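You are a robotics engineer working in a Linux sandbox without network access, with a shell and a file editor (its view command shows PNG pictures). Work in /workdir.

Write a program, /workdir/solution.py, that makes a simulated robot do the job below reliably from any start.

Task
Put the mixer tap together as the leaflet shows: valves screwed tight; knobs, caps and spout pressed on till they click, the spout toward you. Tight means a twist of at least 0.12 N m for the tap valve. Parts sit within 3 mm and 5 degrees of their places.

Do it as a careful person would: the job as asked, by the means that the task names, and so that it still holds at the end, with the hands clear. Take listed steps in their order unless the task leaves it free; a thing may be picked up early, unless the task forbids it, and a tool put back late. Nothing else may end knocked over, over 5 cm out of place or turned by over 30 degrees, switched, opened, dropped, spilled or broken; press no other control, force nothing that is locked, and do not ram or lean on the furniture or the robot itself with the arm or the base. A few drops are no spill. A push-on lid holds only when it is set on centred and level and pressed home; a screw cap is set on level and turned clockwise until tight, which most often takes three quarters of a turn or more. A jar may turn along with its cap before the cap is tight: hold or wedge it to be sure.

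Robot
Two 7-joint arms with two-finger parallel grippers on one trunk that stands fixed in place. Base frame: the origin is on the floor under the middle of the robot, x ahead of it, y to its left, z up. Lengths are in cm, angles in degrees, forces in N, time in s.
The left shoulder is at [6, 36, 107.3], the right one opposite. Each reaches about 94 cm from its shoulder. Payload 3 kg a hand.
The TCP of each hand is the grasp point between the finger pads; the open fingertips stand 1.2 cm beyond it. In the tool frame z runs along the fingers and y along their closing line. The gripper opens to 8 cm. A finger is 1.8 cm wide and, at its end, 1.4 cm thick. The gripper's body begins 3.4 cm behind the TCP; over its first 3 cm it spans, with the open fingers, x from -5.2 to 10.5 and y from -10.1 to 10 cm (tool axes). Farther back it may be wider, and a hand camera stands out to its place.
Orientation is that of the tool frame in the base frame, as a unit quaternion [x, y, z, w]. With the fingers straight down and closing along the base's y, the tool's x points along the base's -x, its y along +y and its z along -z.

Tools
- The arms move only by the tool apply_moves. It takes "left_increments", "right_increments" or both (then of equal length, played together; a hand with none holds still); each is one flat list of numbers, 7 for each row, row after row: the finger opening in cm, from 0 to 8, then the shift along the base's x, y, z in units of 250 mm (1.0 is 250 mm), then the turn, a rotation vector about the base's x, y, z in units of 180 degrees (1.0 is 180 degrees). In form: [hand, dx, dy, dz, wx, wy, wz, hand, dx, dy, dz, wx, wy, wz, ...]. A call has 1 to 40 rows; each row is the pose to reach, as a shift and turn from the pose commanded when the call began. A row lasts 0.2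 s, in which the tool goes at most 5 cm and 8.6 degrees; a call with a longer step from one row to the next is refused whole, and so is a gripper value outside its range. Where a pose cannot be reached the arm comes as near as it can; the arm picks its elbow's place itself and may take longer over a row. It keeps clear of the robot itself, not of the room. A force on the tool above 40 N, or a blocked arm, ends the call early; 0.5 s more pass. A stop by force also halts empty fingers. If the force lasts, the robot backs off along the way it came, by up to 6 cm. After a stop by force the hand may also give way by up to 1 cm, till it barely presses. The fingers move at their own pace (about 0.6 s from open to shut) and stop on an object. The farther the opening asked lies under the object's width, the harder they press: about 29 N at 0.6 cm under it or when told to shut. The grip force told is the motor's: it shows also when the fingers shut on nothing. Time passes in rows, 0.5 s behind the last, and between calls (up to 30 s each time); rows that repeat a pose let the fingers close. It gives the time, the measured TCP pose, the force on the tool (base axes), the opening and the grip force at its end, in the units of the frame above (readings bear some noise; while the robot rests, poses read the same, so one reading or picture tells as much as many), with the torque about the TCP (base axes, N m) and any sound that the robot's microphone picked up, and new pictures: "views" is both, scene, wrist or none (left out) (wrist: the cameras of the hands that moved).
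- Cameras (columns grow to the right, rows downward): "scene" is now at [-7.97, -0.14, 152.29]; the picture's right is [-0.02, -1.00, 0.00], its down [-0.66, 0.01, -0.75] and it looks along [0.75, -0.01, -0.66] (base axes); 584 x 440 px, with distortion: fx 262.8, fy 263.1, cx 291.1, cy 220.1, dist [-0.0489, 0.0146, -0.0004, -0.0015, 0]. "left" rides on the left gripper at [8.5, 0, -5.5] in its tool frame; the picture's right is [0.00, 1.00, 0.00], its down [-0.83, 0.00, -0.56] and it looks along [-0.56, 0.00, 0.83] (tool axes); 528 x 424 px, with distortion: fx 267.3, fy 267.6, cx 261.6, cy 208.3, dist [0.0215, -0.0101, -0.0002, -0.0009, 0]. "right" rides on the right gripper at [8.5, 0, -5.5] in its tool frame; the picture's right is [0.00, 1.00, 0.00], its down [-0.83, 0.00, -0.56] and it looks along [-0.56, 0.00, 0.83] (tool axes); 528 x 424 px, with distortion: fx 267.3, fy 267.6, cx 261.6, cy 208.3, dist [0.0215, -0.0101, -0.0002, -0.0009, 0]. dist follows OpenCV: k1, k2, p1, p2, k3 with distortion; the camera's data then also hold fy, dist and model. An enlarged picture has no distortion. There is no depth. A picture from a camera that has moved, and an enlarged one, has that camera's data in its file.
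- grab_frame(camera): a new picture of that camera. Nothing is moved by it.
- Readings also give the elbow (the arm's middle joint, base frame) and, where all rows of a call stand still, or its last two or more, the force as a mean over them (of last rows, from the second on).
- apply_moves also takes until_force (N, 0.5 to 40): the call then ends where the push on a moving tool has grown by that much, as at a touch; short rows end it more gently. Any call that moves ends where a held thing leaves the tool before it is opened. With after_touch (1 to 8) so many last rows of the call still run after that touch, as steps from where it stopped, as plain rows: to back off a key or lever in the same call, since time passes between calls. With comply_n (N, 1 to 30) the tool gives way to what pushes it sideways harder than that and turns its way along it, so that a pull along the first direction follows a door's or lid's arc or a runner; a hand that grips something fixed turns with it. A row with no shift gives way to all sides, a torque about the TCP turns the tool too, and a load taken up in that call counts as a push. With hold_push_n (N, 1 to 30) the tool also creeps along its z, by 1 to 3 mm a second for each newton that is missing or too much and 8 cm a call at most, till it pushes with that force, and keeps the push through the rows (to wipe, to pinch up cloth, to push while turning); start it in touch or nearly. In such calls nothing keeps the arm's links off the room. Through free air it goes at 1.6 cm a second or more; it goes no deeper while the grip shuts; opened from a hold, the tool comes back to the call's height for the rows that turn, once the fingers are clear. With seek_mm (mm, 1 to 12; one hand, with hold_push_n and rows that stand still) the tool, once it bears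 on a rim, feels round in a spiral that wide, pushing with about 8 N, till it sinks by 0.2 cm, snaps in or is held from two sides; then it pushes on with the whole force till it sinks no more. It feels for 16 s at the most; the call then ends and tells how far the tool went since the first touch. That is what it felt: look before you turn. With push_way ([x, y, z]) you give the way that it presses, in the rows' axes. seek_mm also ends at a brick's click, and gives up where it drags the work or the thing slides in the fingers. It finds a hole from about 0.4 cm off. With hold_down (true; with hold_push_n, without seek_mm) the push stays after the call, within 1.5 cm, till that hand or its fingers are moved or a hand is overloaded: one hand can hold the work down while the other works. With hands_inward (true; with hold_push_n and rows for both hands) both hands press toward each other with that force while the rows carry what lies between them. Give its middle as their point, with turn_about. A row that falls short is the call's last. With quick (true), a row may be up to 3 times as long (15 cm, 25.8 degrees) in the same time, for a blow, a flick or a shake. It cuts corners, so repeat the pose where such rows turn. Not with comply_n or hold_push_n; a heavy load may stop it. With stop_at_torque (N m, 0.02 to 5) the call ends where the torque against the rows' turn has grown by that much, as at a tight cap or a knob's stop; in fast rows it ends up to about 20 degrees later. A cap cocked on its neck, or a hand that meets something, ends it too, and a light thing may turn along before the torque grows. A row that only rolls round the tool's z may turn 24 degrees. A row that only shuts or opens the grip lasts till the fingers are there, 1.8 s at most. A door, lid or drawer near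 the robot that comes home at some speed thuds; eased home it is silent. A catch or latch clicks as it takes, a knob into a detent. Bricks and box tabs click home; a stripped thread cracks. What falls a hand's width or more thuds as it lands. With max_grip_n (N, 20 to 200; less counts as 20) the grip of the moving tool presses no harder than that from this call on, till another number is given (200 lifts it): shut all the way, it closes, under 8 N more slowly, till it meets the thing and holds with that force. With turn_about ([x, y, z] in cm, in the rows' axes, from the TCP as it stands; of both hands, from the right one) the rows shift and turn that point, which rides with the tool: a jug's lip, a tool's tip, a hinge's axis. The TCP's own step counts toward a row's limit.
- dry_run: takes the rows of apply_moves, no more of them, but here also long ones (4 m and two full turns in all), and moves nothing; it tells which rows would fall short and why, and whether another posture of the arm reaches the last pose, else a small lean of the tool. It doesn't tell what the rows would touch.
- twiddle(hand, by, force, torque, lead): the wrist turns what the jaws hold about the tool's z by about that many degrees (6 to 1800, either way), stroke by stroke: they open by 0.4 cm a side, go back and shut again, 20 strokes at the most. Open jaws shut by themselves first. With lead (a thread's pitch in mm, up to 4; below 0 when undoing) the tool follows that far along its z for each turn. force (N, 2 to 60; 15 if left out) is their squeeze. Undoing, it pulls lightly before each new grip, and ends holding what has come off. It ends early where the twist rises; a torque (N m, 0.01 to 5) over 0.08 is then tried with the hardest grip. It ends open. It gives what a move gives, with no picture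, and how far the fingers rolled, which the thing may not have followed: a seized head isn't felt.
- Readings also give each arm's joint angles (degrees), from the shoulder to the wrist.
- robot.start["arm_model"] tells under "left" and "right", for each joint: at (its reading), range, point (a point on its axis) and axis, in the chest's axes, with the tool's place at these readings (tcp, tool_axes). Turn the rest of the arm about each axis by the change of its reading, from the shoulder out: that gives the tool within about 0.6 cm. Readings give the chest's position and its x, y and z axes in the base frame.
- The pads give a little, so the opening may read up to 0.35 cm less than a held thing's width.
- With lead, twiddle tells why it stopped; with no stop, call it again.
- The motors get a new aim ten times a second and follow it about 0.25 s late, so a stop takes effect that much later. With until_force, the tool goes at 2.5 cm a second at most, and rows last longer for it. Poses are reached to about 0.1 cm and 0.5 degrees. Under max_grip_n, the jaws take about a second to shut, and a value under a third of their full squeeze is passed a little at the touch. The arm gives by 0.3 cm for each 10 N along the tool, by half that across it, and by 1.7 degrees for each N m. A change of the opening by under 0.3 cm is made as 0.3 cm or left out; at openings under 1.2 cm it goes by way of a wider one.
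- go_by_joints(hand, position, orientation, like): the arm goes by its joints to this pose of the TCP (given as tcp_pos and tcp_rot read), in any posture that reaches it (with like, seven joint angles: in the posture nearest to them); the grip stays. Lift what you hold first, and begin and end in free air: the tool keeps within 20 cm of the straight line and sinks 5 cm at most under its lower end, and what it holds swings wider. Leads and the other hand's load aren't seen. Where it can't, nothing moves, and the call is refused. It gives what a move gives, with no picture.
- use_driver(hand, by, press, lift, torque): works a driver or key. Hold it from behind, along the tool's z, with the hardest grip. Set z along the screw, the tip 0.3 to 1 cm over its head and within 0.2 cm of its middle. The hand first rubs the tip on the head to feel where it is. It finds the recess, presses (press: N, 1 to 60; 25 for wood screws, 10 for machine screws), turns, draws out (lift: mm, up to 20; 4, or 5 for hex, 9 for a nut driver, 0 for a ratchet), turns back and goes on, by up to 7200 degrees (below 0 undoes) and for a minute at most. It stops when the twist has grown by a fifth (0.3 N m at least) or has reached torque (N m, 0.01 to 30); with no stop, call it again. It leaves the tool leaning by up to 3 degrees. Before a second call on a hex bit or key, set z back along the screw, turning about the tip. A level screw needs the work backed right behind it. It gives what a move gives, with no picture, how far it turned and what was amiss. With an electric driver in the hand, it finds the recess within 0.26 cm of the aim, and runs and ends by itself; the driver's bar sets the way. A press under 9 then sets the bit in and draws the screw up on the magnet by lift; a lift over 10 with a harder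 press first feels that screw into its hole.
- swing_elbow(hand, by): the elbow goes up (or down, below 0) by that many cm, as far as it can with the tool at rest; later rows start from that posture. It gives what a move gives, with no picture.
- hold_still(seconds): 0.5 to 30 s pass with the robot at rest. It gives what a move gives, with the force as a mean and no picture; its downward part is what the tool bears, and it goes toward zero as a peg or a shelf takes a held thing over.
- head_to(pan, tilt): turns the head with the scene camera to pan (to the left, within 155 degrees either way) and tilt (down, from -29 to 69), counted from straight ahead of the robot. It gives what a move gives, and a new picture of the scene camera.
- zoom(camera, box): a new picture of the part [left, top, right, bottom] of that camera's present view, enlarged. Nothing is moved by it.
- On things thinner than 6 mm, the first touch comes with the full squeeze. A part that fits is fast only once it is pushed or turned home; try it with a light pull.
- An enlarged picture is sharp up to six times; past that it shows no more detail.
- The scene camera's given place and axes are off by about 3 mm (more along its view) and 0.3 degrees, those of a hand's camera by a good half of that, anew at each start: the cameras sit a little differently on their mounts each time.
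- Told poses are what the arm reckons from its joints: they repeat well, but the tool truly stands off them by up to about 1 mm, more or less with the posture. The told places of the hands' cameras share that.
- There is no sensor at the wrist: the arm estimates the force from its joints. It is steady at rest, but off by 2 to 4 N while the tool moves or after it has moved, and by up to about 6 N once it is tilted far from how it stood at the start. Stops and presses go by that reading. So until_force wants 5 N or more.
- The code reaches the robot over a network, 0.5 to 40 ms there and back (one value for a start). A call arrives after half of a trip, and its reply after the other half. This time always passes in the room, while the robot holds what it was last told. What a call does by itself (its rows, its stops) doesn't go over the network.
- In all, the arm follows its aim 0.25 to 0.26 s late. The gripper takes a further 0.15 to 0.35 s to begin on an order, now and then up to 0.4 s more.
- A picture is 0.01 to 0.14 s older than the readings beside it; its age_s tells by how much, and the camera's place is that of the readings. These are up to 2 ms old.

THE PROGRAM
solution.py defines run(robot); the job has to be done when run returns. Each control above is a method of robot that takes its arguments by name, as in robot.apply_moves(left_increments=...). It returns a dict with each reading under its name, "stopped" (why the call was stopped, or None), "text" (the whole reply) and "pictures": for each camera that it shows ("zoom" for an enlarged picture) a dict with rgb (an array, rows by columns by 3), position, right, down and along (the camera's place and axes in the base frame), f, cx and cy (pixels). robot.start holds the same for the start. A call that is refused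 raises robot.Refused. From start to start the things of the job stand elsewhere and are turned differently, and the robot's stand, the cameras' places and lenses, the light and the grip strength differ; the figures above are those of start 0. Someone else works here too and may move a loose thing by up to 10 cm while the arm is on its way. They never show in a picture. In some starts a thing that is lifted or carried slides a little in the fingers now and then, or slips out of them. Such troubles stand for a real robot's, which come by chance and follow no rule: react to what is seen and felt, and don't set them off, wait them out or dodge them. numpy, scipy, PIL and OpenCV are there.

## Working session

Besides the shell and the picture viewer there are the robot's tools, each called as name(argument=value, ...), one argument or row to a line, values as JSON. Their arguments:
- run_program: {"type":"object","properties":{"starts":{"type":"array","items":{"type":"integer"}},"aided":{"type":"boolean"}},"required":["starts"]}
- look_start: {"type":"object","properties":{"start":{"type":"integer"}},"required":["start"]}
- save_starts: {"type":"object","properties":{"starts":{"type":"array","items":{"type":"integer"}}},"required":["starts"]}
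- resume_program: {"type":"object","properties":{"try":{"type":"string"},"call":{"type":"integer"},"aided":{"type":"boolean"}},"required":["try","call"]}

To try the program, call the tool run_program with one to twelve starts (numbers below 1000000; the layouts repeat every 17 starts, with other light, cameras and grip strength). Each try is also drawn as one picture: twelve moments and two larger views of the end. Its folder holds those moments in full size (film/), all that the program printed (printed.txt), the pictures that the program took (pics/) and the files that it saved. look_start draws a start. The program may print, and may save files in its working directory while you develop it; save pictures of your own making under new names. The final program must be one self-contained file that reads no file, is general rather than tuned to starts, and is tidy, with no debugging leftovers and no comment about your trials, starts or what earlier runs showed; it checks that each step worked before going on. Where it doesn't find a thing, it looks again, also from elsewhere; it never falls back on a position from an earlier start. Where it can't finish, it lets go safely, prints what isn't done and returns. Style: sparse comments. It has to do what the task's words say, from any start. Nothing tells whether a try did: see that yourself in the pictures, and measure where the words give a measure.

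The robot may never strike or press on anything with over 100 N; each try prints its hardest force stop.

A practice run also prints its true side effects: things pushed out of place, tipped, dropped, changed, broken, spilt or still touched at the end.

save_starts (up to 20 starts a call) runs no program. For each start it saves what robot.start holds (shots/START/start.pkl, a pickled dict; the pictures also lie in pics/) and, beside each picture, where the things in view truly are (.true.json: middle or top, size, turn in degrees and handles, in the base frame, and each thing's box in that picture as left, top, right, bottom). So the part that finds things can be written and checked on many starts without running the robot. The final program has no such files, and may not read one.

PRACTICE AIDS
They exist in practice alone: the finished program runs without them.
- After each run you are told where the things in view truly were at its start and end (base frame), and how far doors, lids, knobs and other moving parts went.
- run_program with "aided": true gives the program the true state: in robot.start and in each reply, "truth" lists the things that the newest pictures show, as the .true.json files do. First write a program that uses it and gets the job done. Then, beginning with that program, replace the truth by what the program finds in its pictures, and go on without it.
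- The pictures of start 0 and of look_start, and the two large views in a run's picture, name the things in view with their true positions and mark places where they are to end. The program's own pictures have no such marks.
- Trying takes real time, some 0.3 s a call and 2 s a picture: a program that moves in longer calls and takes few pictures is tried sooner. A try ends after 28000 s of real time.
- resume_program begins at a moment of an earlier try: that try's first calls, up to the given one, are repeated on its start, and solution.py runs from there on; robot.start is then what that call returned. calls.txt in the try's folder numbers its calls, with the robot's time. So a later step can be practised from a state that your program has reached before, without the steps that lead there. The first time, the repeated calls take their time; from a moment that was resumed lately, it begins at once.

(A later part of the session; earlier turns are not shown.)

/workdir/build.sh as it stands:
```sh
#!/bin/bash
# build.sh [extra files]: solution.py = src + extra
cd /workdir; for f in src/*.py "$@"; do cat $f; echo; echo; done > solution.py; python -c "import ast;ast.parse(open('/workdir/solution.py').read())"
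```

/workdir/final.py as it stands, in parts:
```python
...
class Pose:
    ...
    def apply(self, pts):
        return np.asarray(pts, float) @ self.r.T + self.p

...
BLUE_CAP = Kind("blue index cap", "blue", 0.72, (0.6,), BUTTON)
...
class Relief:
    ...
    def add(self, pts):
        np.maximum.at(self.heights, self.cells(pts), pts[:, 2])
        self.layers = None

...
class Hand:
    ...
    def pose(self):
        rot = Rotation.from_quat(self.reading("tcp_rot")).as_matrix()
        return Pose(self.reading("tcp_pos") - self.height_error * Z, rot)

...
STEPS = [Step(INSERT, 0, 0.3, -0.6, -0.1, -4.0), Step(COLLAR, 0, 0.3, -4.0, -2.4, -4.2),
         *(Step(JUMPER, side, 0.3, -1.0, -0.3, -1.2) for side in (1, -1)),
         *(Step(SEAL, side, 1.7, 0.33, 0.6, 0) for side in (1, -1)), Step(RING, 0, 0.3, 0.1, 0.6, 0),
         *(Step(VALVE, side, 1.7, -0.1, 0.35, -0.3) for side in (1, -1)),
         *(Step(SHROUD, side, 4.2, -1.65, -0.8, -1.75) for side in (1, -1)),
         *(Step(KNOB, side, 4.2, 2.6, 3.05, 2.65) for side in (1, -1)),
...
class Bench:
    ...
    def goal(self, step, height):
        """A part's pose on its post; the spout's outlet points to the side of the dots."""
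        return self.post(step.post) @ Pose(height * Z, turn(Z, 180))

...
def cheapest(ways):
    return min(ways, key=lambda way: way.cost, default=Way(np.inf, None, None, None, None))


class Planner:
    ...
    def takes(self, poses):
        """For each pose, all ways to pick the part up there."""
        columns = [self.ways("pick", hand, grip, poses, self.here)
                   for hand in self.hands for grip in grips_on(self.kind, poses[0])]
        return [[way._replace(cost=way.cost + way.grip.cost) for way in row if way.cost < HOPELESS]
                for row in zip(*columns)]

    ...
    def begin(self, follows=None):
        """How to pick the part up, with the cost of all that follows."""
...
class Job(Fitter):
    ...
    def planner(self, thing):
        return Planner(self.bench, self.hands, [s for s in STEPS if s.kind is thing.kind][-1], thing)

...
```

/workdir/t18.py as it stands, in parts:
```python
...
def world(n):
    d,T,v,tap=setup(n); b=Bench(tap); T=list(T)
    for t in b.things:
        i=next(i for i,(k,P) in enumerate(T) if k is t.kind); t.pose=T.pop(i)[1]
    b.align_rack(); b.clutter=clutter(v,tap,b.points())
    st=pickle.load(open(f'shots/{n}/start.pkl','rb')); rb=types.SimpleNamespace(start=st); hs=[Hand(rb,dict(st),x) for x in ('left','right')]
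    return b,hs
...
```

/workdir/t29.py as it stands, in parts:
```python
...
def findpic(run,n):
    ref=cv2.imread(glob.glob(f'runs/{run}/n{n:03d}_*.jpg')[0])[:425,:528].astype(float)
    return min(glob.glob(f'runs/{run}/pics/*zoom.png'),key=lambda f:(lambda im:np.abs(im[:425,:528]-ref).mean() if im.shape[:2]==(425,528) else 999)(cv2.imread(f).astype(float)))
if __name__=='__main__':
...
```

run_program(
  starts=[102,103,104,105,106,107],
)

```text
start 102: the program ran to its end; ended at 1277 s after 487 calls; force stops 1, the hardest at 40 N; side effects: none; picture: runs/053_start102/film.png
truly, at the start (base frame, cm): valve seal middle [70.4, -23.0, 76.4], turned 173.0 degrees; valve seal middle [75.4, -23.6, 76.4], turned 173.0 degrees; spout ring middle [80.4, -24.3, 76.4], turned 173.0 degrees; spout collar middle [64.7, 3.6, 74.6], turned 126.0 degrees; flow insert middle [58.4, -8.1, 74.8], turned 17.0 degrees; washer jumper middle [63.8, 12.3, 75.4], turned 37.0 degrees; valve shroud middle [85.7, 23.3, 76.1], turned 55.0 degrees; washer jumper middle [81.6, -10.1, 75.4], turned 25.0 degrees; valve shroud middle [86.2, 4.7, 76.1], turned 147.0 degrees; tap valve middle [64.1, -5.1, 75.1], turned 39.0 degrees; tap knob middle [72.8, 27.4, 75.5], turned 81.0 degrees; red index cap middle [90.0, 29.8, 74.8], turned 1.0 degrees; tap valve middle [69.9, -4.2, 75.1], turned -83.0 degrees; tap knob middle [64.4, 23.3, 75.5], turned -144.0 degrees; blue index cap middle [69.7, -11.2, 74.8], turned -70.0 degrees; swan-neck spout middle [89.6, -25.5, 83.1], turned 83.0 degrees
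truly, at the end (base frame, cm): spout ring middle [76.0, 5.0, 84.0], turned -150.0 degrees; spout collar middle [76.0, 5.0, 80.2], turned 126.0 degrees; flow insert middle [76.0, 5.1, 80.6], turned 34.0 degrees; washer jumper middle [76.0, 12.6, 81.6], turned 37.0 degrees; valve shroud middle [76.0, 12.6, 81.7], turned 85.0 degrees; washer jumper middle [76.0, -2.6, 81.6], turned 26.0 degrees; valve shroud middle [76.1, -2.6, 81.7], turned -148.0 degrees; tap valve middle [76.0, 12.6, 83.3], turned -150.0 degrees; tap knob middle [76.0, 12.6, 85.5], turned 81.0 degrees; red index cap middle [76.0, 12.6, 87.3], turned 2.0 degrees; tap valve middle [76.0, -2.6, 83.3], turned 105.0 degrees; tap knob middle [76.0, -2.6, 85.5], turned -156.0 degrees; blue index cap middle [76.0, -2.6, 87.3], turned -70.0 degrees; swan-neck spout middle [71.7, 5.0, 90.0], turned -89.0 degrees; igniter button cap middle [61.0, 65.6, 75.6], turned 180.0 degrees; hob knob middle [61.2, 55.2, 75.2], turned -110.0 degrees
Trying again: the tap knob is no longer where it was.
The tap is assembled.

start 103: the program ran to its end; ended at 1084 s after 437 calls; force stops 0; side effects: none; picture: runs/053_start103/film.png
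truly, at the start (base frame, cm): valve seal middle [42.0, 0.1, 76.4], turned 130.0 degrees; valve seal middle [45.2, -3.8, 76.4], turned 130.0 degrees; spout ring middle [48.4, -7.6, 76.4], turned 130.0 degrees; spout collar middle [75.6, 37.1, 74.6], turned 81.0 degrees; flow insert middle [59.5, 28.4, 74.8], turned -46.0 degrees; washer jumper middle [48.4, 20.5, 75.4], turned 71.0 degrees; valve shroud middle [81.1, 21.7, 76.1], turned 27.0 degrees; washer jumper middle [45.9, 13.3, 75.4], turned 34.0 degrees; valve shroud middle [62.9, 4.8, 76.1], turned -102.0 degrees; tap valve middle [72.3, 13.2, 75.1], turned 175.0 degrees; tap knob middle [84.4, 30.6, 75.5], turned -158.0 degrees; red index cap middle [81.2, 43.6, 74.8], turned 61.0 degrees; tap valve middle [57.8, 34.7, 75.1], turned 139.0 degrees; tap knob middle [76.2, 51.5, 75.5], turned -109.0 degrees; blue index cap middle [36.2, 7.2, 74.8], turned 101.0 degrees; swan-neck spout middle [54.4, -14.7, 83.1], turned 40.0 degrees
truly, at the end (base frame, cm): spout ring middle [64.3, 20.5, 84.0], turned 179.0 degrees; spout collar middle [64.4, 20.5, 80.2], turned 65.0 degrees; flow insert middle [64.3, 20.5, 80.6], turned -45.0 degrees; washer jumper middle [69.7, 26.0, 81.6], turned 85.0 degrees; valve shroud middle [69.7, 25.9, 81.7], turned -3.0 degrees; washer jumper middle [59.0, 15.1, 81.6], turned 33.0 degrees; valve shroud middle [59.0, 15.1, 81.7], turned -73.0 degrees; tap valve middle [59.0, 15.1, 83.3], turned -104.0 degrees; tap knob middle [69.7, 25.9, 85.5], turned -128.0 degrees; red index cap middle [69.7, 25.9, 87.3], turned 46.0 degrees; tap valve middle [69.7, 25.9, 83.3], turned -150.0 degrees; tap knob middle [59.0, 15.1, 85.5], turned -91.0 degrees; blue index cap middle [59.0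, 15.1, 87.3], turned 131.0 degrees; swan-neck spout middle [61.3, 23.5, 90.0], turned -135.0 degrees; leaflet middle [70.8, -58.1, 87.3], turned 45.0 degrees
The tap is assembled.

start 104: the program ran to its end; ended at 1317 s after 506 calls; force stops 0; side effects: none; picture: runs/053_start104/film.png
truly, at the start (base frame, cm): valve seal middle [64.2, -21.8, 76.4], turned -173.0 degrees; valve seal middle [69.1, -21.2, 76.4], turned -173.0 degrees; spout ring middle [74.1, -20.7, 76.4], turned -173.0 degrees; spout collar middle [62.9, 4.1, 74.6], turned 173.0 degrees; flow insert middle [57.4, 9.0, 74.8], turned -22.0 degrees; washer jumper middle [63.1, 20.1, 75.4], turned -178.0 degrees; valve shroud middle [85.4, 24.2, 76.1], turned 155.0 degrees; washer jumper middle [61.4, -9.8, 75.4], turned 179.0 degrees; valve shroud middle [64.7, -4.1, 76.1], turned -80.0 degrees; tap valve middle [66.2, 13.4, 75.1], turned 180.0 degrees; tap knob middle [84.2, 39.4, 75.5], turned 173.0 degrees; red index cap middle [74.1, 29.4, 74.8], turned 27.0 degrees; tap valve middle [73.0, -8.0, 75.1], turned -13.0 degrees; tap knob middle [67.1, 35.4, 75.5], turned -85.0 degrees; blue index cap middle [87.7, -5.4, 74.8], turned -157.0 degrees; swan-neck spout middle [83.3, -19.6, 83.1], turned 97.0 degrees
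truly, at the end (base frame, cm): spout ring middle [76.0, 9.9, 84.0], turned -149.0 degrees; spout collar middle [76.0, 9.9, 80.2], turned -172.0 degrees; flow insert middle [76.0, 10.0, 80.6], turned -7.0 degrees; washer jumper middle [76.0, 17.6, 81.6], turned -177.0 degrees; valve shroud middle [76.0, 2.3, 81.7], turned 154.0 degrees; washer jumper middle [76.0, 2.4, 81.6], turned -151.0 degrees; valve shroud middle [76.0, 17.6, 81.7], turned -20.0 degrees; tap valve middle [76.0, 2.4, 83.3], turned -135.0 degrees; tap knob middle [76.0, 2.4, 85.5], turned -172.0 degrees; red index cap middle [76.0, 17.6, 87.3], turned 12.0 degrees; tap valve middle [76.0, 17.6, 83.3], turned -105.0 degrees; tap knob middle [76.0, 17.6, 85.5], turned -115.0 degrees; blue index cap middle [76.0, 2.4, 87.3], turned -142.0 degrees; swan-neck spout middle [71.7, 9.9, 90.0], turned -89.0 degrees; hob knob middle [61.2, 60.2, 75.2], turned -110.0 degrees; igniter button cap middle [61.0, 70.6, 75.6], turned 180.0 degrees
Trying again: the tap valve slipped out of the hand.
The tap is assembled.

start 105: the program ran to its end; ended at 1385 s after 525 calls; force stops 0; side effects: none; picture: runs/053_start105/film.png
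truly, at the start (base frame, cm): valve seal middle [34.4, -7.0, 76.4], turned 98.0 degrees; valve seal middle [35.1, -12.0, 76.4], turned 98.0 degrees; spout ring middle [35.8, -16.9, 76.4], turned 98.0 degrees; spout collar middle [54.4, 4.4, 74.6], turned -101.0 degrees; flow insert middle [44.0, -3.6, 74.8], turned -95.0 degrees; washer jumper middle [46.7, 8.9, 75.4], turned -101.0 degrees; valve shroud middle [70.6, -17.8, 76.1], turned 30.0 degrees; washer jumper middle [55.0, -14.8, 75.4], turned -48.0 degrees; valve shroud middle [55.9, -21.7, 76.1], turned -100.0 degrees; tap valve middle [63.5, -20.3, 75.1], turned -103.0 degrees; tap knob middle [90.7, -16.9, 75.5], turned -125.0 degrees; red index cap middle [84.1, -1.4, 74.8], turned -137.0 degrees; tap valve middle [46.3, -19.1, 75.1], turned -23.0 degrees; tap knob middle [80.5, 9.9, 75.5], turned 57.0 degrees; blue index cap middle [48.1, -12.9, 74.8], turned -60.0 degrees; swan-neck spout middle [37.2, -26.1, 83.1], turned 8.0 degrees
truly, at the end (base frame, cm): spout ring middle [65.0, -6.0, 84.0], turned 136.0 degrees; spout collar middle [64.9, -6.0, 80.2], turned -101.0 degrees; flow insert middle [65.0, -6.0, 80.6], turned -115.0 degrees; washer jumper middle [72.6, -6.0, 81.6], turned -136.0 degrees; valve shroud middle [57.3, -6.0, 81.7], turned 44.0 degrees; washer jumper middle [57.4, -6.0, 81.6], turned -49.0 degrees; valve shroud middle [72.7, -6.0, 81.7], turned -55.0 degrees; tap valve middle [57.4, -6.0, 83.3], turned -135.0 degrees; tap knob middle [57.4, -6.0, 85.5], turned -122.0 degrees; red index cap middle [72.6, -6.0, 87.3], turned 103.0 degrees; tap valve middle [72.6, -6.0, 83.3], turned -134.0 degrees; tap knob middle [72.6, -6.0, 85.5], turned 44.0 degrees; blue index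 cap middle [57.4, -6.0, 87.4], turned -74.0 degrees; swan-neck spout middle [65.0, -1.7, 90.0], turned -180.0 degrees; leaflet middle [14.0, -66.1, 87.3], turned 0.0 degrees; leaflet middle [64.4, -37.0, 87.3], turned -178.0 degrees
Trying again: the flow insert slipped out of the hand.
Trying again: the tap valve slipped out of the hand.
The tap is assembled.

start 106: the program ran to its end; ended at 1538 s after 578 calls; force stops 0; side effects: none; picture: runs/053_start106/film.png
truly, at the start (base frame, cm): valve seal middle [75.8, -24.3, 76.4], turned 171.0 degrees; valve seal middle [80.7, -25.1, 76.4], turned 171.0 degrees; spout ring middle [85.7, -25.9, 76.4], turned 171.0 degrees; spout collar middle [73.5, 21.7, 74.6], turned -116.0 degrees; flow insert middle [79.8, 24.4, 74.8], turned -170.0 degrees; washer jumper middle [84.6, -8.0, 75.4], turned -14.0 degrees; valve shroud middle [80.5, 18.7, 76.1], turned -92.0 degrees; washer jumper middle [72.8, -14.2, 75.4], turned 174.0 degrees; valve shroud middle [88.5, 10.3, 76.1], turned -9.0 degrees; tap valve middle [84.5, 30.5, 75.1], turned -117.0 degrees; tap knob middle [62.8, 13.4, 75.5], turned 17.0 degrees; red index cap middle [65.2, 24.0, 74.8], turned -82.0 degrees; tap valve middle [67.7, 2.6, 75.1], turned 134.0 degrees; tap knob middle [69.8, 30.7, 75.5], turned 42.0 degrees; blue index cap middle [78.3, -11.2, 74.8], turned -15.0 degrees; swan-neck spout middle [94.8, -27.4, 83.1], turned 81.0 degrees
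truly, at the end (base frame, cm): spout ring middle [76.0, 5.0, 84.0], turned 173.0 degrees; spout collar middle [76.1, 4.9, 80.2], turned -131.0 degrees; flow insert middle [76.0, 4.9, 80.6], turned 176.0 degrees; washer jumper middle [76.1, -2.6, 81.6], turned -14.0 degrees; valve shroud middle [76.0, 12.6, 81.7], turned -92.0 degrees; valve shroud middle [76.0, -2.7, 81.7], turned 33.0 degrees; tap valve middle [76.0, -2.6, 83.3], turned 124.0 degrees; tap knob middle [76.0, -2.6, 85.6], turned -59.0 degrees; red index cap middle [76.0, 12.6, 87.3], turned -81.0 degrees; tap valve middle [76.0, 12.6, 83.3], turned -90.0 degrees; tap knob middle [76.0, 12.6, 85.5], turned 57.0 degrees; blue index cap middle [76.0, -2.6, 87.4], turned -14.0 degrees; swan-neck spout middle [71.7, 5.0, 90.0], turned -90.0 degrees; igniter button cap middle [61.0, 65.6, 75.6], turned 180.0 degrees; hob knob middle [61.2, 55.2, 75.2], turned -110.0 degrees; battery middle [61.0, 74.2, 76.5], turned -180.0 degrees
Trying again: the flow insert slipped out of the hand.
Trying again: the swan-neck spout slipped out of the hand.
Trying again: the swan-neck spout slipped out of the hand.
The tap is assembled.

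start 107: the program ran to its end; ended at 1403 s after 534 calls; force stops 0; side effects: none; picture: runs/053_start107/film.png
truly, at the start (base frame, cm): valve seal middle [72.2, -17.1, 76.4], turned 165.0 degrees; valve seal middle [77.0, -18.4, 76.4], turned 165.0 degrees; spout ring middle [81.8, -19.6, 76.4], turned 165.0 degrees; spout collar middle [66.0, 12.5, 74.6], turned 93.0 degrees; flow insert middle [88.0, 26.0, 74.8], turned 102.0 degrees; washer jumper middle [61.9, -7.9, 75.4], turned -129.0 degrees; valve shroud middle [85.7, 33.6, 76.1], turned 57.0 degrees; washer jumper middle [64.2, -22.4, 75.4], turned 102.0 degrees; valve shroud middle [62.9, -14.2, 76.1], turned -141.0 degrees; tap valve middle [64.7, 33.4, 75.1], turned 57.0 degrees; tap knob middle [83.1, 10.6, 75.5], turned 59.0 degrees; red index cap middle [62.8, 19.4, 74.8], turned -121.0 degrees; tap valve middle [65.7, -2.1, 75.1], turned 102.0 degrees; tap knob middle [58.9, 45.6, 75.5], turned 153.0 degrees; blue index cap middle [61.1, 3.0, 74.8], turned 96.0 degrees; swan-neck spout middle [90.8, -22.0, 83.1], turned 75.0 degrees
truly, at the end (base frame, cm): valve seal middle [76.0, -2.6, 81.6], turned 136.0 degrees; valve seal middle [76.0, 12.6, 81.6], turned 169.0 degrees; spout ring middle [76.0, 5.0, 84.0], turned -149.0 degrees; spout collar middle [76.1, 5.0, 80.2], turned 93.0 degrees; flow insert middle [76.0, 4.9, 80.6], turned 87.0 degrees; washer jumper middle [75.9, 12.6, 81.6], turned -98.0 degrees; valve shroud middle [76.0, -2.6, 81.7], turned 56.0 degrees; valve shroud middle [76.0, 12.6, 81.7], turned -156.0 degrees; tap valve middle [76.0, -2.6, 83.3], turned 105.0 degrees; tap knob middle [76.0, 12.6, 85.5], turned 105.0 degrees; red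 index cap middle [76.0, 12.6, 87.3], turned -121.0 degrees; tap valve middle [76.0, 12.6, 83.3], turned -58.0 degrees; tap knob middle [76.0, -2.6, 85.5], turned 61.0 degrees; blue index cap middle [76.0, -2.6, 87.3], turned 81.0 degrees; swan-neck spout middle [71.7, 4.9, 90.0], turned -89.0 degrees; igniter button cap middle [61.0, 65.6, 75.6], turned 180.0 degrees
Trying again: the swan-neck spout is no longer where it was.
The tap is assembled.
```

View /workdir/runs/053_start106/film.png

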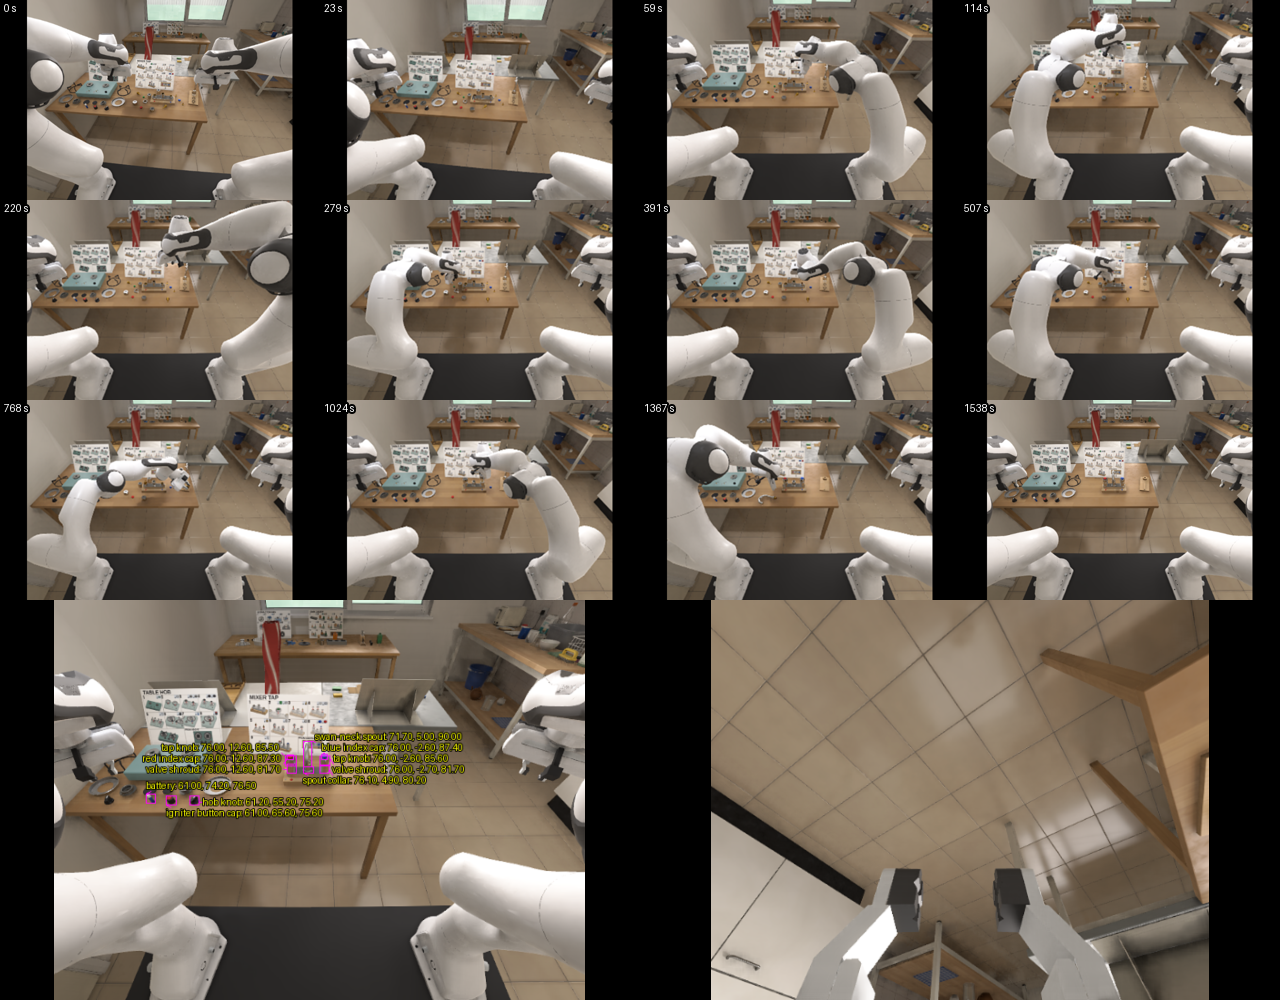

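run_program(
  starts=[108,109,110,111,112,113],
)

```text
start 108: the program ran to its end; ended at 1868 s after 638 calls; force stops 1, the hardest at 40 N; side effects: none; picture: runs/054_start108/film.png
truly, at the start (base frame, cm): valve seal middle [70.6, -24.1, 76.4], turned 171.0 degrees; valve seal middle [75.5, -24.8, 76.4], turned 171.0 degrees; spout ring middle [80.5, -25.6, 76.4], turned 171.0 degrees; spout collar middle [83.1, -14.3, 74.6], turned 142.0 degrees; flow insert middle [58.9, 46.6, 74.8], turned -135.0 degrees; washer jumper middle [66.7, 15.3, 75.4], turned -30.0 degrees; valve shroud middle [67.0, 25.6, 76.1], turned -11.0 degrees; washer jumper middle [62.5, -4.7, 75.4], turned 142.0 degrees; valve shroud middle [87.6, -5.1, 76.1], turned 109.0 degrees; tap valve middle [83.7, 35.3, 75.1], turned 43.0 degrees; tap knob middle [73.0, 32.6, 75.5], turned 157.0 degrees; red index cap middle [86.6, 22.4, 74.8], turned 174.0 degrees; tap valve middle [62.3, 7.7, 75.1], turned -136.0 degrees; tap knob middle [79.9, 24.2, 75.5], turned 142.0 degrees; blue index cap middle [55.3, -4.7, 74.7], turned -144.0 degrees; swan-neck spout middle [89.6, -27.0, 83.1], turned 81.0 degrees
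truly, at the end (base frame, cm): valve seal middle [75.9, -3.5, 82.0], turned -173.0 degrees; valve seal middle [76.0, -2.6, 81.6], turned -15.0 degrees; spout ring middle [76.0, 4.9, 84.0], turned -166.0 degrees; spout collar middle [76.0, 5.0, 80.2], turned 141.0 degrees; flow insert middle [76.0, 5.0, 80.6], turned 179.0 degrees; washer jumper middle [76.0, -2.7, 81.6], turned -34.0 degrees; valve shroud middle [67.0, 25.6, 76.1], turned -11.0 degrees; washer jumper middle [75.9, 12.5, 81.6], turned 157.0 degrees; valve shroud middle [87.6, -5.1, 76.1], turned 109.0 degrees; tap valve middle [61.2, 1.8, 76.2], turned 60.0 degrees; tap knob middle [73.0, 32.6, 75.5], turned 157.0 degrees; red index cap middle [86.6, 22.4, 74.8], turned 174.0 degrees; tap valve middle [76.0, 12.6, 83.3], turned -109.0 degrees; tap knob middle [79.9, 24.2, 75.5], turned 142.0 degrees; blue index cap middle [55.3, -4.7, 74.7], turned -144.0 degrees; swan-neck spout middle [89.6, -27.0, 83.1], turned 81.0 degrees
Trying again: the washer jumper slipped out of the hand.
Trying again: the washer jumper is no longer where it was.
Trying again: the valve seal slipped out of the hand.
Trying again: the valve seal slipped out of the hand.
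Trying again: the valve seal doesn't sit right.
Trying again: the tap valve doesn't go on.
Trying again: the tap valve doesn't go on.
Trying again: the tap valve doesn't go on.
Trying again: the tap valve doesn't go on.
Trying again: the tap valve doesn't go on.
Trying again: the tap valve doesn't go on.
Trying again: the tap valve doesn't go on.
Stopped: the tap valve doesn't go on.
Not fitted: tap valve, valve shroud, valve shroud, tap knob, tap knob, red index cap, blue index cap, swan-neck spout.

start 109: the program ran to its end; ended at 1156 s after 465 calls; force stops 0; side effects: none; picture: runs/054_start109/film.png
truly, at the start (base frame, cm): valve seal middle [65.7, -21.3, 76.4], turned 166.0 degrees; valve seal middle [70.6, -22.5, 76.4], turned 166.0 degrees; spout ring middle [75.5, -23.7, 76.4], turned 166.0 degrees; spout collar middle [68.2, -11.0, 74.6], turned 11.0 degrees; flow insert middle [68.1, 33.8, 74.8], turned 31.0 degrees; washer jumper middle [61.6, 33.2, 75.4], turned -77.0 degrees; valve shroud middle [81.8, 19.3, 76.1], turned 1.0 degrees; washer jumper middle [84.4, -1.4, 75.4], turned -11.0 degrees; valve shroud middle [57.9, -28.3, 76.1], turned 169.0 degrees; tap valve middle [60.8, 44.5, 75.1], turned -41.0 degrees; tap knob middle [75.2, 29.6, 75.5], turned 140.0 degrees; red index cap middle [66.8, 8.0, 74.8], turned 108.0 degrees; tap valve middle [78.3, -11.6, 75.1], turned 77.0 degrees; tap knob middle [64.4, 0.8, 75.5], turned 59.0 degrees; blue index cap middle [87.1, -8.9, 74.8], turned 11.0 degrees; swan-neck spout middle [84.5, -25.8, 83.1], turned 76.0 degrees
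truly, at the end (base frame, cm): spout ring middle [76.0, 5.0, 84.0], turned -151.0 degrees; spout collar middle [76.0, 5.1, 80.2], turned 26.0 degrees; flow insert middle [76.0, 5.0, 80.6], turned 16.0 degrees; washer jumper middle [75.9, 12.6, 81.6], turned -93.0 degrees; valve shroud middle [76.0, 12.6, 81.7], turned 1.0 degrees; valve shroud middle [76.0, -2.7, 81.7], turned -162.0 degrees; tap valve middle [76.0, 12.6, 83.3], turned -134.0 degrees; tap knob middle [76.0, 12.6, 85.5], turned 109.0 degrees; red index cap middle [76.0, 12.6, 87.3], turned 109.0 degrees; tap valve middle [76.0, -2.6, 83.3], turned 180.0 degrees; tap knob middle [76.0, -2.6, 85.5], turned 74.0 degrees; blue index cap middle [76.0, -2.6, 87.4], turned 41.0 degrees; swan-neck spout middle [71.7, 5.0, 90.0], turned -91.0 degrees; igniter button cap middle [61.0, 65.6, 75.6], turned 180.0 degrees; hob knob middle [61.2, 55.2, 75.2], turned -110.0 degrees; battery middle [61.0, 74.2, 76.5], turned 180.0 degrees
The tap is assembled.

start 110: the program ran to its end; ended at 1025 s after 441 calls; force stops 0; side effects: none; picture: runs/054_start110/film.png
truly, at the start (base frame, cm): valve seal middle [61.1, -34.2, 76.4], turned 179.0 degrees; valve seal middle [66.1, -34.2, 76.4], turned 179.0 degrees; spout ring middle [71.1, -34.3, 76.4], turned 179.0 degrees; spout collar middle [58.3, -11.6, 74.6], turned 160.0 degrees; flow insert middle [74.6, 21.3, 74.8], turned -151.0 degrees; washer jumper middle [81.6, 13.6, 75.4], turned -175.0 degrees; valve shroud middle [88.2, 8.7, 76.1], turned 31.0 degrees; washer jumper middle [68.5, -11.8, 75.4], turned 103.0 degrees; valve shroud middle [65.9, -4.8, 76.1], turned -112.0 degrees; tap valve middle [67.2, 24.9,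 75.1], turned 115.0 degrees; tap knob middle [89.0, 23.5, 75.5], turned 6.0 degrees; red index cap middle [58.6, 28.7, 74.8], turned -81.0 degrees; tap valve middle [61.0, -24.9, 75.1], turned -54.0 degrees; tap knob middle [72.2, 15.5, 75.5], turned -106.0 degrees; blue index cap middle [89.3, -10.0, 74.8], turned -38.0 degrees; swan-neck spout middle [80.4, -34.5, 83.1], turned 89.0 degrees
truly, at the end (base frame, cm): spout ring middle [76.0, -5.0, 84.0], turned 166.0 degrees; spout collar middle [76.0, -4.9, 80.2], turned 160.0 degrees; flow insert middle [76.0, -4.9, 80.6], turned 165.0 degrees; washer jumper middle [75.9, 2.6, 81.6], turned 171.0 degrees; valve shroud middle [76.0, -12.5, 81.7], turned 61.0 degrees; washer jumper middle [76.0, -12.6, 81.6], turned 103.0 degrees; valve shroud middle [76.0, 2.5, 81.7], turned -142.0 degrees; tap valve middle [76.0, -12.6, 83.3], turned 90.0 degrees; tap knob middle [76.0, -12.6, 85.5], turned -69.0 degrees; red index cap middle [76.0, 2.6, 87.4], turned -96.0 degrees; tap valve middle [76.0, 2.6, 83.3], turned -67.0 degrees; tap knob middle [76.0, 2.6, 85.5], turned -106.0 degrees; blue index cap middle [76.0, -12.6, 87.4], turned -24.0 degrees; swan-neck spout middle [71.7, -5.1, 90.0], turned -89.0 degrees; battery middle [61.0, 64.2, 76.5], turned -180.0 degrees; igniter button cap middle [61.0, 55.6, 75.6], turned 180.0 degrees
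The tap is assembled.

start 111: the program ran to its end; ended at 1156 s after 485 calls; force stops 0; side effects: none; picture: runs/054_start111/film.png
truly, at the start (base frame, cm): valve seal middle [71.8, -36.2, 76.4], turned 177.0 degrees; valve seal middle [76.8, -36.4, 76.4], turned 177.0 degrees; spout ring middle [81.8, -36.7, 76.4], turned 177.0 degrees; spout collar middle [60.1, -20.3, 74.6], turned 59.0 degrees; flow insert middle [63.4, -13.4, 74.8], turned -61.0 degrees; washer jumper middle [59.2, 4.9, 75.4], turned 29.0 degrees; valve shroud middle [75.4, 15.8, 76.1], turned -143.0 degrees; washer jumper middle [61.0, -35.9, 75.4], turned 126.0 degrees; valve shroud middle [83.8, -21.3, 76.1], turned -160.0 degrees; tap valve middle [64.1, 24.0, 75.1], turned -35.0 degrees; tap knob middle [86.3, -4.2, 75.5], turned 67.0 degrees; red index cap middle [60.1, 16.2, 74.8], turned -169.0 degrees; tap valve middle [69.1, 1.0, 75.3], turned 32.0 degrees; tap knob middle [67.4, 16.9, 75.5], turned 72.0 degrees; blue index cap middle [64.6, -7.1, 74.8], turned 86.0 degrees; swan-neck spout middle [91.1, -37.1, 83.1], turned 87.0 degrees
truly, at the end (base frame, cm): spout ring middle [76.0, -5.0, 84.0], turned 169.0 degrees; spout collar middle [76.1, -5.0, 80.2], turned 58.0 degrees; flow insert middle [76.0, -5.1, 80.6], turned -46.0 degrees; washer jumper middle [76.0, 2.5, 81.6], turned 29.0 degrees; valve shroud middle [76.0, 2.6, 81.7], turned -159.0 degrees; valve shroud middle [76.0, -12.7, 81.7], turned 170.0 degrees; tap valve middle [76.0, -12.6, 83.3], turned 90.0 degrees; tap knob middle [76.0, 2.6, 85.5], turned 119.0 degrees; red index cap middle [76.0, 2.6, 87.3], turned -169.0 degrees; tap valve middle [76.0, 2.6, 83.3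], turned -59.0 degrees; tap knob middle [76.0, -12.6, 85.5], turned -14.0 degrees; blue index cap middle [76.0, -12.6, 87.4], turned 71.0 degrees; swan-neck spout middle [71.7, -5.1, 90.0], turned -89.0 degrees; battery middle [61.0, 64.2, 76.5], turned 180.0 degrees; igniter button cap middle [61.0, 55.6, 75.6], turned 180.0 degrees; hob knob middle [61.2, 45.2, 75.2], turned -110.0 degrees
Trying again: the tap knob is no longer where it was.
The tap is assembled.

start 112: the program ran to its end; ended at 1198 s after 496 calls; force stops 0; side effects: none; picture: runs/054_start112/film.png
truly, at the start (base frame, cm): valve seal middle [46.3, -1.9, 76.4], turned 138.0 degrees; valve seal middle [50.0, -5.3, 76.4], turned 138.0 degrees; spout ring middle [53.7, -8.7, 76.4], turned 138.0 degrees; spout collar middle [76.5, 14.6, 74.6], turned 13.0 degrees; flow insert middle [55.8, 26.5, 74.8], turned 175.0 degrees; washer jumper middle [67.3, 36.2, 75.4], turned -167.0 degrees; valve shroud middle [71.2, 47.9, 76.1], turned -10.0 degrees; washer jumper middle [65.6, 6.5, 75.4], turned 166.0 degrees; valve shroud middle [52.1, 6.7, 76.1], turned 95.0 degrees; tap valve middle [83.5, 28.8, 75.1], turned 119.0 degrees; tap knob middle [92.2, 34.3, 75.5], turned -56.0 degrees; red index cap middle [58.6, 32.3, 74.8], turned -79.0 degrees; tap valve middle [62.4, 0.9, 75.1], turned 79.0 degrees; tap knob middle [81.8, 41.0, 75.5], turned 131.0 degrees; blue index cap middle [31.1, 6.5, 74.8], turned 55.0 degrees; swan-neck spout middle [60.6, -14.9, 83.1], turned 48.0 degrees
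truly, at the end (base frame, cm): valve seal middle [59.0, 15.1, 81.6], turned 179.0 degrees; valve seal middle [69.8, 25.9, 81.6], turned -179.0 degrees; spout ring middle [64.4, 20.5, 84.0], turned 179.0 degrees; spout collar middle [64.3, 20.4, 80.2], turned -57.0 degrees; flow insert middle [64.3, 20.5, 80.6], turned 175.0 degrees; washer jumper middle [69.7, 25.9, 81.6], turned -168.0 degrees; valve shroud middle [69.8, 25.8, 81.7], turned -25.0 degrees; washer jumper middle [58.9, 15.1, 81.6], turned 171.0 degrees; valve shroud middle [59.0, 15.2, 81.7], turned 96.0 degrees; tap valve middle [59.0, 15.1, 83.3], turned 101.0 degrees; tap knob middle [59.0, 15.1, 85.6], turned -72.0 degrees; red index cap middle [69.7, 25.9, 87.3], turned -78.0 degrees; tap valve middle [69.7, 25.9, 83.3], turned -83.0 degrees; tap knob middle [69.7, 25.9, 85.5], turned 131.0 degrees; blue index cap middle [59.0, 15.1, 87.3], turned -1.0 degrees; swan-neck spout middle [61.3, 23.5, 90.0], turned -134.0 degrees
Trying again: the washer jumper slipped out of the hand.
The tap is assembled.

start 113: the program ran to its end; ended at 1379 s after 477 calls; force stops 0; side effects: none; picture: runs/054_start113/film.png
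truly, at the start (base frame, cm): valve seal middle [62.0, -24.4, 76.4], turned -171.0 degrees; valve seal middle [67.0, -23.6, 76.4], turned -171.0 degrees; spout ring middle [71.9, -22.9, 76.4], turned -171.0 degrees; spout collar middle [61.6, -7.5, 74.6], turned -95.0 degrees; flow insert middle [68.4, -10.4, 74.8], turned -55.0 degrees; washer jumper middle [62.8, 15.6, 75.4], turned 13.0 degrees; valve shroud middle [87.8, 20.1, 76.1], turned 152.0 degrees; washer jumper middle [67.4, 8.6, 75.4], turned 75.0 degrees; valve shroud middle [83.0, 5.4, 76.1], turned -69.0 degrees; tap valve middle [61.8, 32.4, 75.1], turned -79.0 degrees; tap knob middle [78.6, 24.6, 75.5], turned -176.0 degrees; red index cap middle [63.5, 20.2, 74.8], turned 68.0 degrees; tap valve middle [61.6, 4.4, 75.1], turned -38.0 degrees; tap knob middle [71.8, 35.1, 75.5], turned -140.0 degrees; blue index cap middle [85.3, -1.4, 74.8], turned -44.0 degrees; swan-neck spout middle [81.1, -21.5, 83.1], turned 99.0 degrees
truly, at the end (base frame, cm): valve seal middle [76.0, 12.6, 81.6], turned -118.0 degrees; valve seal middle [76.0, -2.6, 81.6], turned -134.0 degrees; spout ring middle [76.0, 5.0, 84.0], turned -165.0 degrees; spout collar middle [76.0, 4.9, 80.2], turned -80.0 degrees; flow insert middle [76.0, 4.9, 80.6], turned -41.0 degrees; washer jumper middle [76.0, 12.6, 81.6], turned -3.0 degrees; valve shroud middle [76.1, -2.6, 81.7], turned 107.0 degrees; washer jumper middle [76.0, -2.6, 81.6], turned 59.0 degrees; valve shroud middle [76.1, 12.6, 81.7], turned -55.0 degrees; tap valve middle [76.0, -2.6, 83.3], turned 105.0 degrees; tap knob middle [76.0, 12.6, 85.5], turned 169.0 degrees; red index cap middle [76.0, 12.6, 87.4], turned 54.0 degrees; tap valve middle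 [76.0, 12.6, 83.3], turned -134.0 degrees; tap knob middle [76.0, -2.6, 85.5], turned -170.0 degrees; blue index cap middle [85.3, -1.4, 74.8], turned -44.0 degrees; swan-neck spout middle [81.1, -21.5, 83.1], turned 99.0 degrees
Trying again: the blue index cap can't be got at.
Trying again: the blue index cap can't be got at.
Trying again: the blue index cap can't be got at.
Trying again: the blue index cap can't be got at.
Trying again: the blue index cap can't be got at.
Trying again: the blue index cap can't be got at.
Trying again: the blue index cap can't be got at.
Stopped: the blue index cap can't be got at.
Not fitted: blue index cap, swan-neck spout.
```

```bash
cd /workdir && ./build.sh && grep -h -E "later|aside|plan blue" runs/0*_start{11,28,45,62}/notes.txt | cut -c1-150 | tail -30; cat > t32.py <<'EOF'
from t18 import *
b,hs=world(11); j=Job.__new__(Job); j.bench=b; j.hands=hs
t=next(t for t in b.things if t.kind is BLUE_CAP); p0=t.pose; print(p0.p,b.tap.p)
rng=np.random.default_rng(0)
for i in range(8):
    t.pose=p0+rng.normal(size=3)*[.2,.15,0]*(i>0); t0=time.time()
    pl=j.planner(t); now=cheapest(pl.takes([t.pose])[0]).cost; w=pl.begin([pl.relayed])
    for step in STEPS[:STEPS.index(pl.step)]: pl.here.add(b.goal(step,step.home).apply(step.kind.skin))
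    later=cheapest(pl.takes([t.pose])[0]); 
    print((t.pose.p-p0.p).round(2),round(now,1),round(w.cost,1),round(later.cost,1),later.hand and (later.hand.name,later.grip.tilt),round(time.time()-t0),flush=True)
EOF
timeout 500 python t32.py
```

```text
275 aside red index cap 8.052
283 aside red index cap 8.057
291 aside red index cap 8.059
299 aside red index cap 8.059
307 aside red index cap 8.057
315 aside red index cap 8.061
323 aside red index cap 8.056
331 aside red index cap 8.053
339 aside red index cap 8.065
347 aside red index cap 8.068
355 aside red index cap 8.061
37 later tap valve 1.806 1.806
38 later tap valve 0.717 0.717
39 later valve shroud 3.616 3.616
40 later valve shroud inf inf
43 aside valve shroud 22.677
56 later valve shroud inf inf
59 aside valve shroud 23.031
67 aside valve shroud 20.728
74 later valve shroud inf inf
77 aside valve shroud 23.693
82 aside valve shroud 26.862
89 later tap knob 0.496 0.496
90 later tap knob 0.676 0.676
91 later red index cap 0.481 0.481
92 later blue index cap inf inf
95 aside blue index cap 51.71
104 aside blue index cap 63.402
110 later blue index cap 0.22 0.22
360 plan blue index cap 0.507 ('left', 0.0, False) q=[1, 0] mb=629 t=1678 real=2850 cpu=705
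[85.3 -1.4 74. ] [76.014  4.897 74.   ]
[0. 0. 0.] inf 50.8 inf None 12
[ 0.02 -0.08  0.  ] inf 50.3 inf None 10
[0.26 0.14 0.  ] inf 50.1 inf None 10
[-0.25 -0.09  0.  ] inf 50.2 inf None 9
[-0.47 -0.03  0.  ] inf 39.0 inf None 10
[-0.15 -0.08  0.  ] inf 50.3 inf None 10
[0.08 0.16 0.  ] inf 50.1 inf None 10
[ 0.27 -0.1   0.  ] inf 49.7 inf None 10grep: runs/0*_start28/notes.txt: No such file or directory
```

```bash
cd /workdir && cat sh.py mont.py | head -50; ls runs/054_start108/pics | grep -c png; cat runs/054_start108/calls.txt | awk '{print $NF}' | sort | uniq -c; cat runs/054_start108/printed.txt | head -5
```

```text
import sys,glob,cv2,numpy as np
# sh.py run n n n ... : sheet of noted pictures
run=sorted(glob.glob(f'/workdir/runs/{sys.argv[1]}*'))[0]; ims=[]
sc=float([a[2:] for a in sys.argv if a.startswith('s=')][0]) if any(a.startswith('s=') for a in sys.argv) else .7
for a in sys.argv[2:]:
    if a.startswith('s='): continue
    fs=sorted(glob.glob(f'{run}/n{int(a):03d}_*.jpg')) if a.isdigit() else [f for k in range(int(a.split('-')[0]),int(a.split('-')[1])+1) for f in glob.glob(f'{run}/n{k:03d}_*.jpg')] if a[0].isdigit() else sorted(glob.glob(f'{run}/n*{a}*.jpg'))
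    for f in fs:
        im=cv2.imread(f); n=max(1,round(im.shape[1]/540)); w=im.shape[1]//n
        for k in range(n):
            t=cv2.resize(im[:,k*w:(k+1)*w],(int(528*sc),int(425*sc)),interpolation=cv2.INTER_AREA); cv2.putText(t,f.split('/')[-1][1:-4],(3,13),0,.45,(0,255,255),1,cv2.LINE_AA); ims.append(t)
nc=min(len(ims),max(1,int(1600/(528*sc))))
while len(ims)%nc: ims.append(0*ims[0])
cv2.imwrite('/workdir/tmp/a.png',np.vstack([np.hstack(ims[i:i+nc]) for i in range(0,len(ims),nc)]))
import sys
from PIL import Image, ImageDraw
out=sys.argv[1]; nc=int(sys.argv[2]); fs=sys.argv[3:]
ims=[Image.open(f).convert('RGB') for f in fs]
w=max(i.width for i in ims);h=max(i.height for i in ims)
W=Image.new('RGB',(w*nc,h*((len(ims)+nc-1)//nc)))
for k,i in enumerate(ims):
    ImageDraw.Draw(i).text((3,3),fs[k].split('/')[-1][:-4],fill=(255,255,0))
    W.paste(i,(w*(k%nc),h*(k//nc)))
W.save(out)
146
    465 apply_moves
     29 go_by_joints
      1 head_to
      1 twiddle
    142 zoom
Trying again: the washer jumper slipped out of the hand.
Trying again: the washer jumper is no longer where it was.
Trying again: the valve seal slipped out of the hand.
Trying again: the valve seal slipped out of the hand.
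Trying again: the valve seal doesn't sit right.
```

```bash
cd /workdir && cat > ps.py <<'EOF'
import sys,glob,cv2,numpy as np
# ps.py run a b [scale]: sheet of the program's own pictures between two call numbers
run=sorted(glob.glob(f'/workdir/runs/{sys.argv[1]}*'))[0]; a,b=int(sys.argv[2]),int(sys.argv[3]); sc=float(sys.argv[4]) if len(sys.argv)>4 else .38
ims=[]
for f in sorted(glob.glob(f'{run}/pics/*zoom.png'),key=lambda f:int(f.split('/')[-1].split('_')[0])):
    n=int(f.split('/')[-1].split('_')[0])
    if a<=n<=b:
        t=cv2.resize(cv2.imread(f),(int(528*sc),int(425*sc)),interpolation=cv2.INTER_AREA); cv2.putText(t,str(n),(3,13),0,.45,(0,255,255),1,cv2.LINE_AA); ims.append(t)
nc=min(len(ims),int(1610/(528*sc)))
while len(ims)%nc: ims.append(0*ims[0])
cv2.imwrite('/workdir/tmp/a.png',np.vstack([np.hstack(ims[i:i+nc]) for i in range(0,len(ims),nc)])); print(len(ims))
EOF
python ps.py 054_start113 40 170; grep zoom runs/054_start113/calls.txt | awk '$1>40 && $1<170 {printf "%s:%s ", $1,$2}'
```

```text
24
56:127.8 58:149.4 59:149.7 66:168.4 74:211.3 81:223.9 82:224.4 88:231.5 90:239.1 97:251.3 98:251.9 104:260.9 106:269.5 113:281.8 114:282.2 120:289.3 127:307.6 134:319.6 135:320.0 141:327.0 143:360.2 144:360.5 162:425.5 169:438.9 
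```

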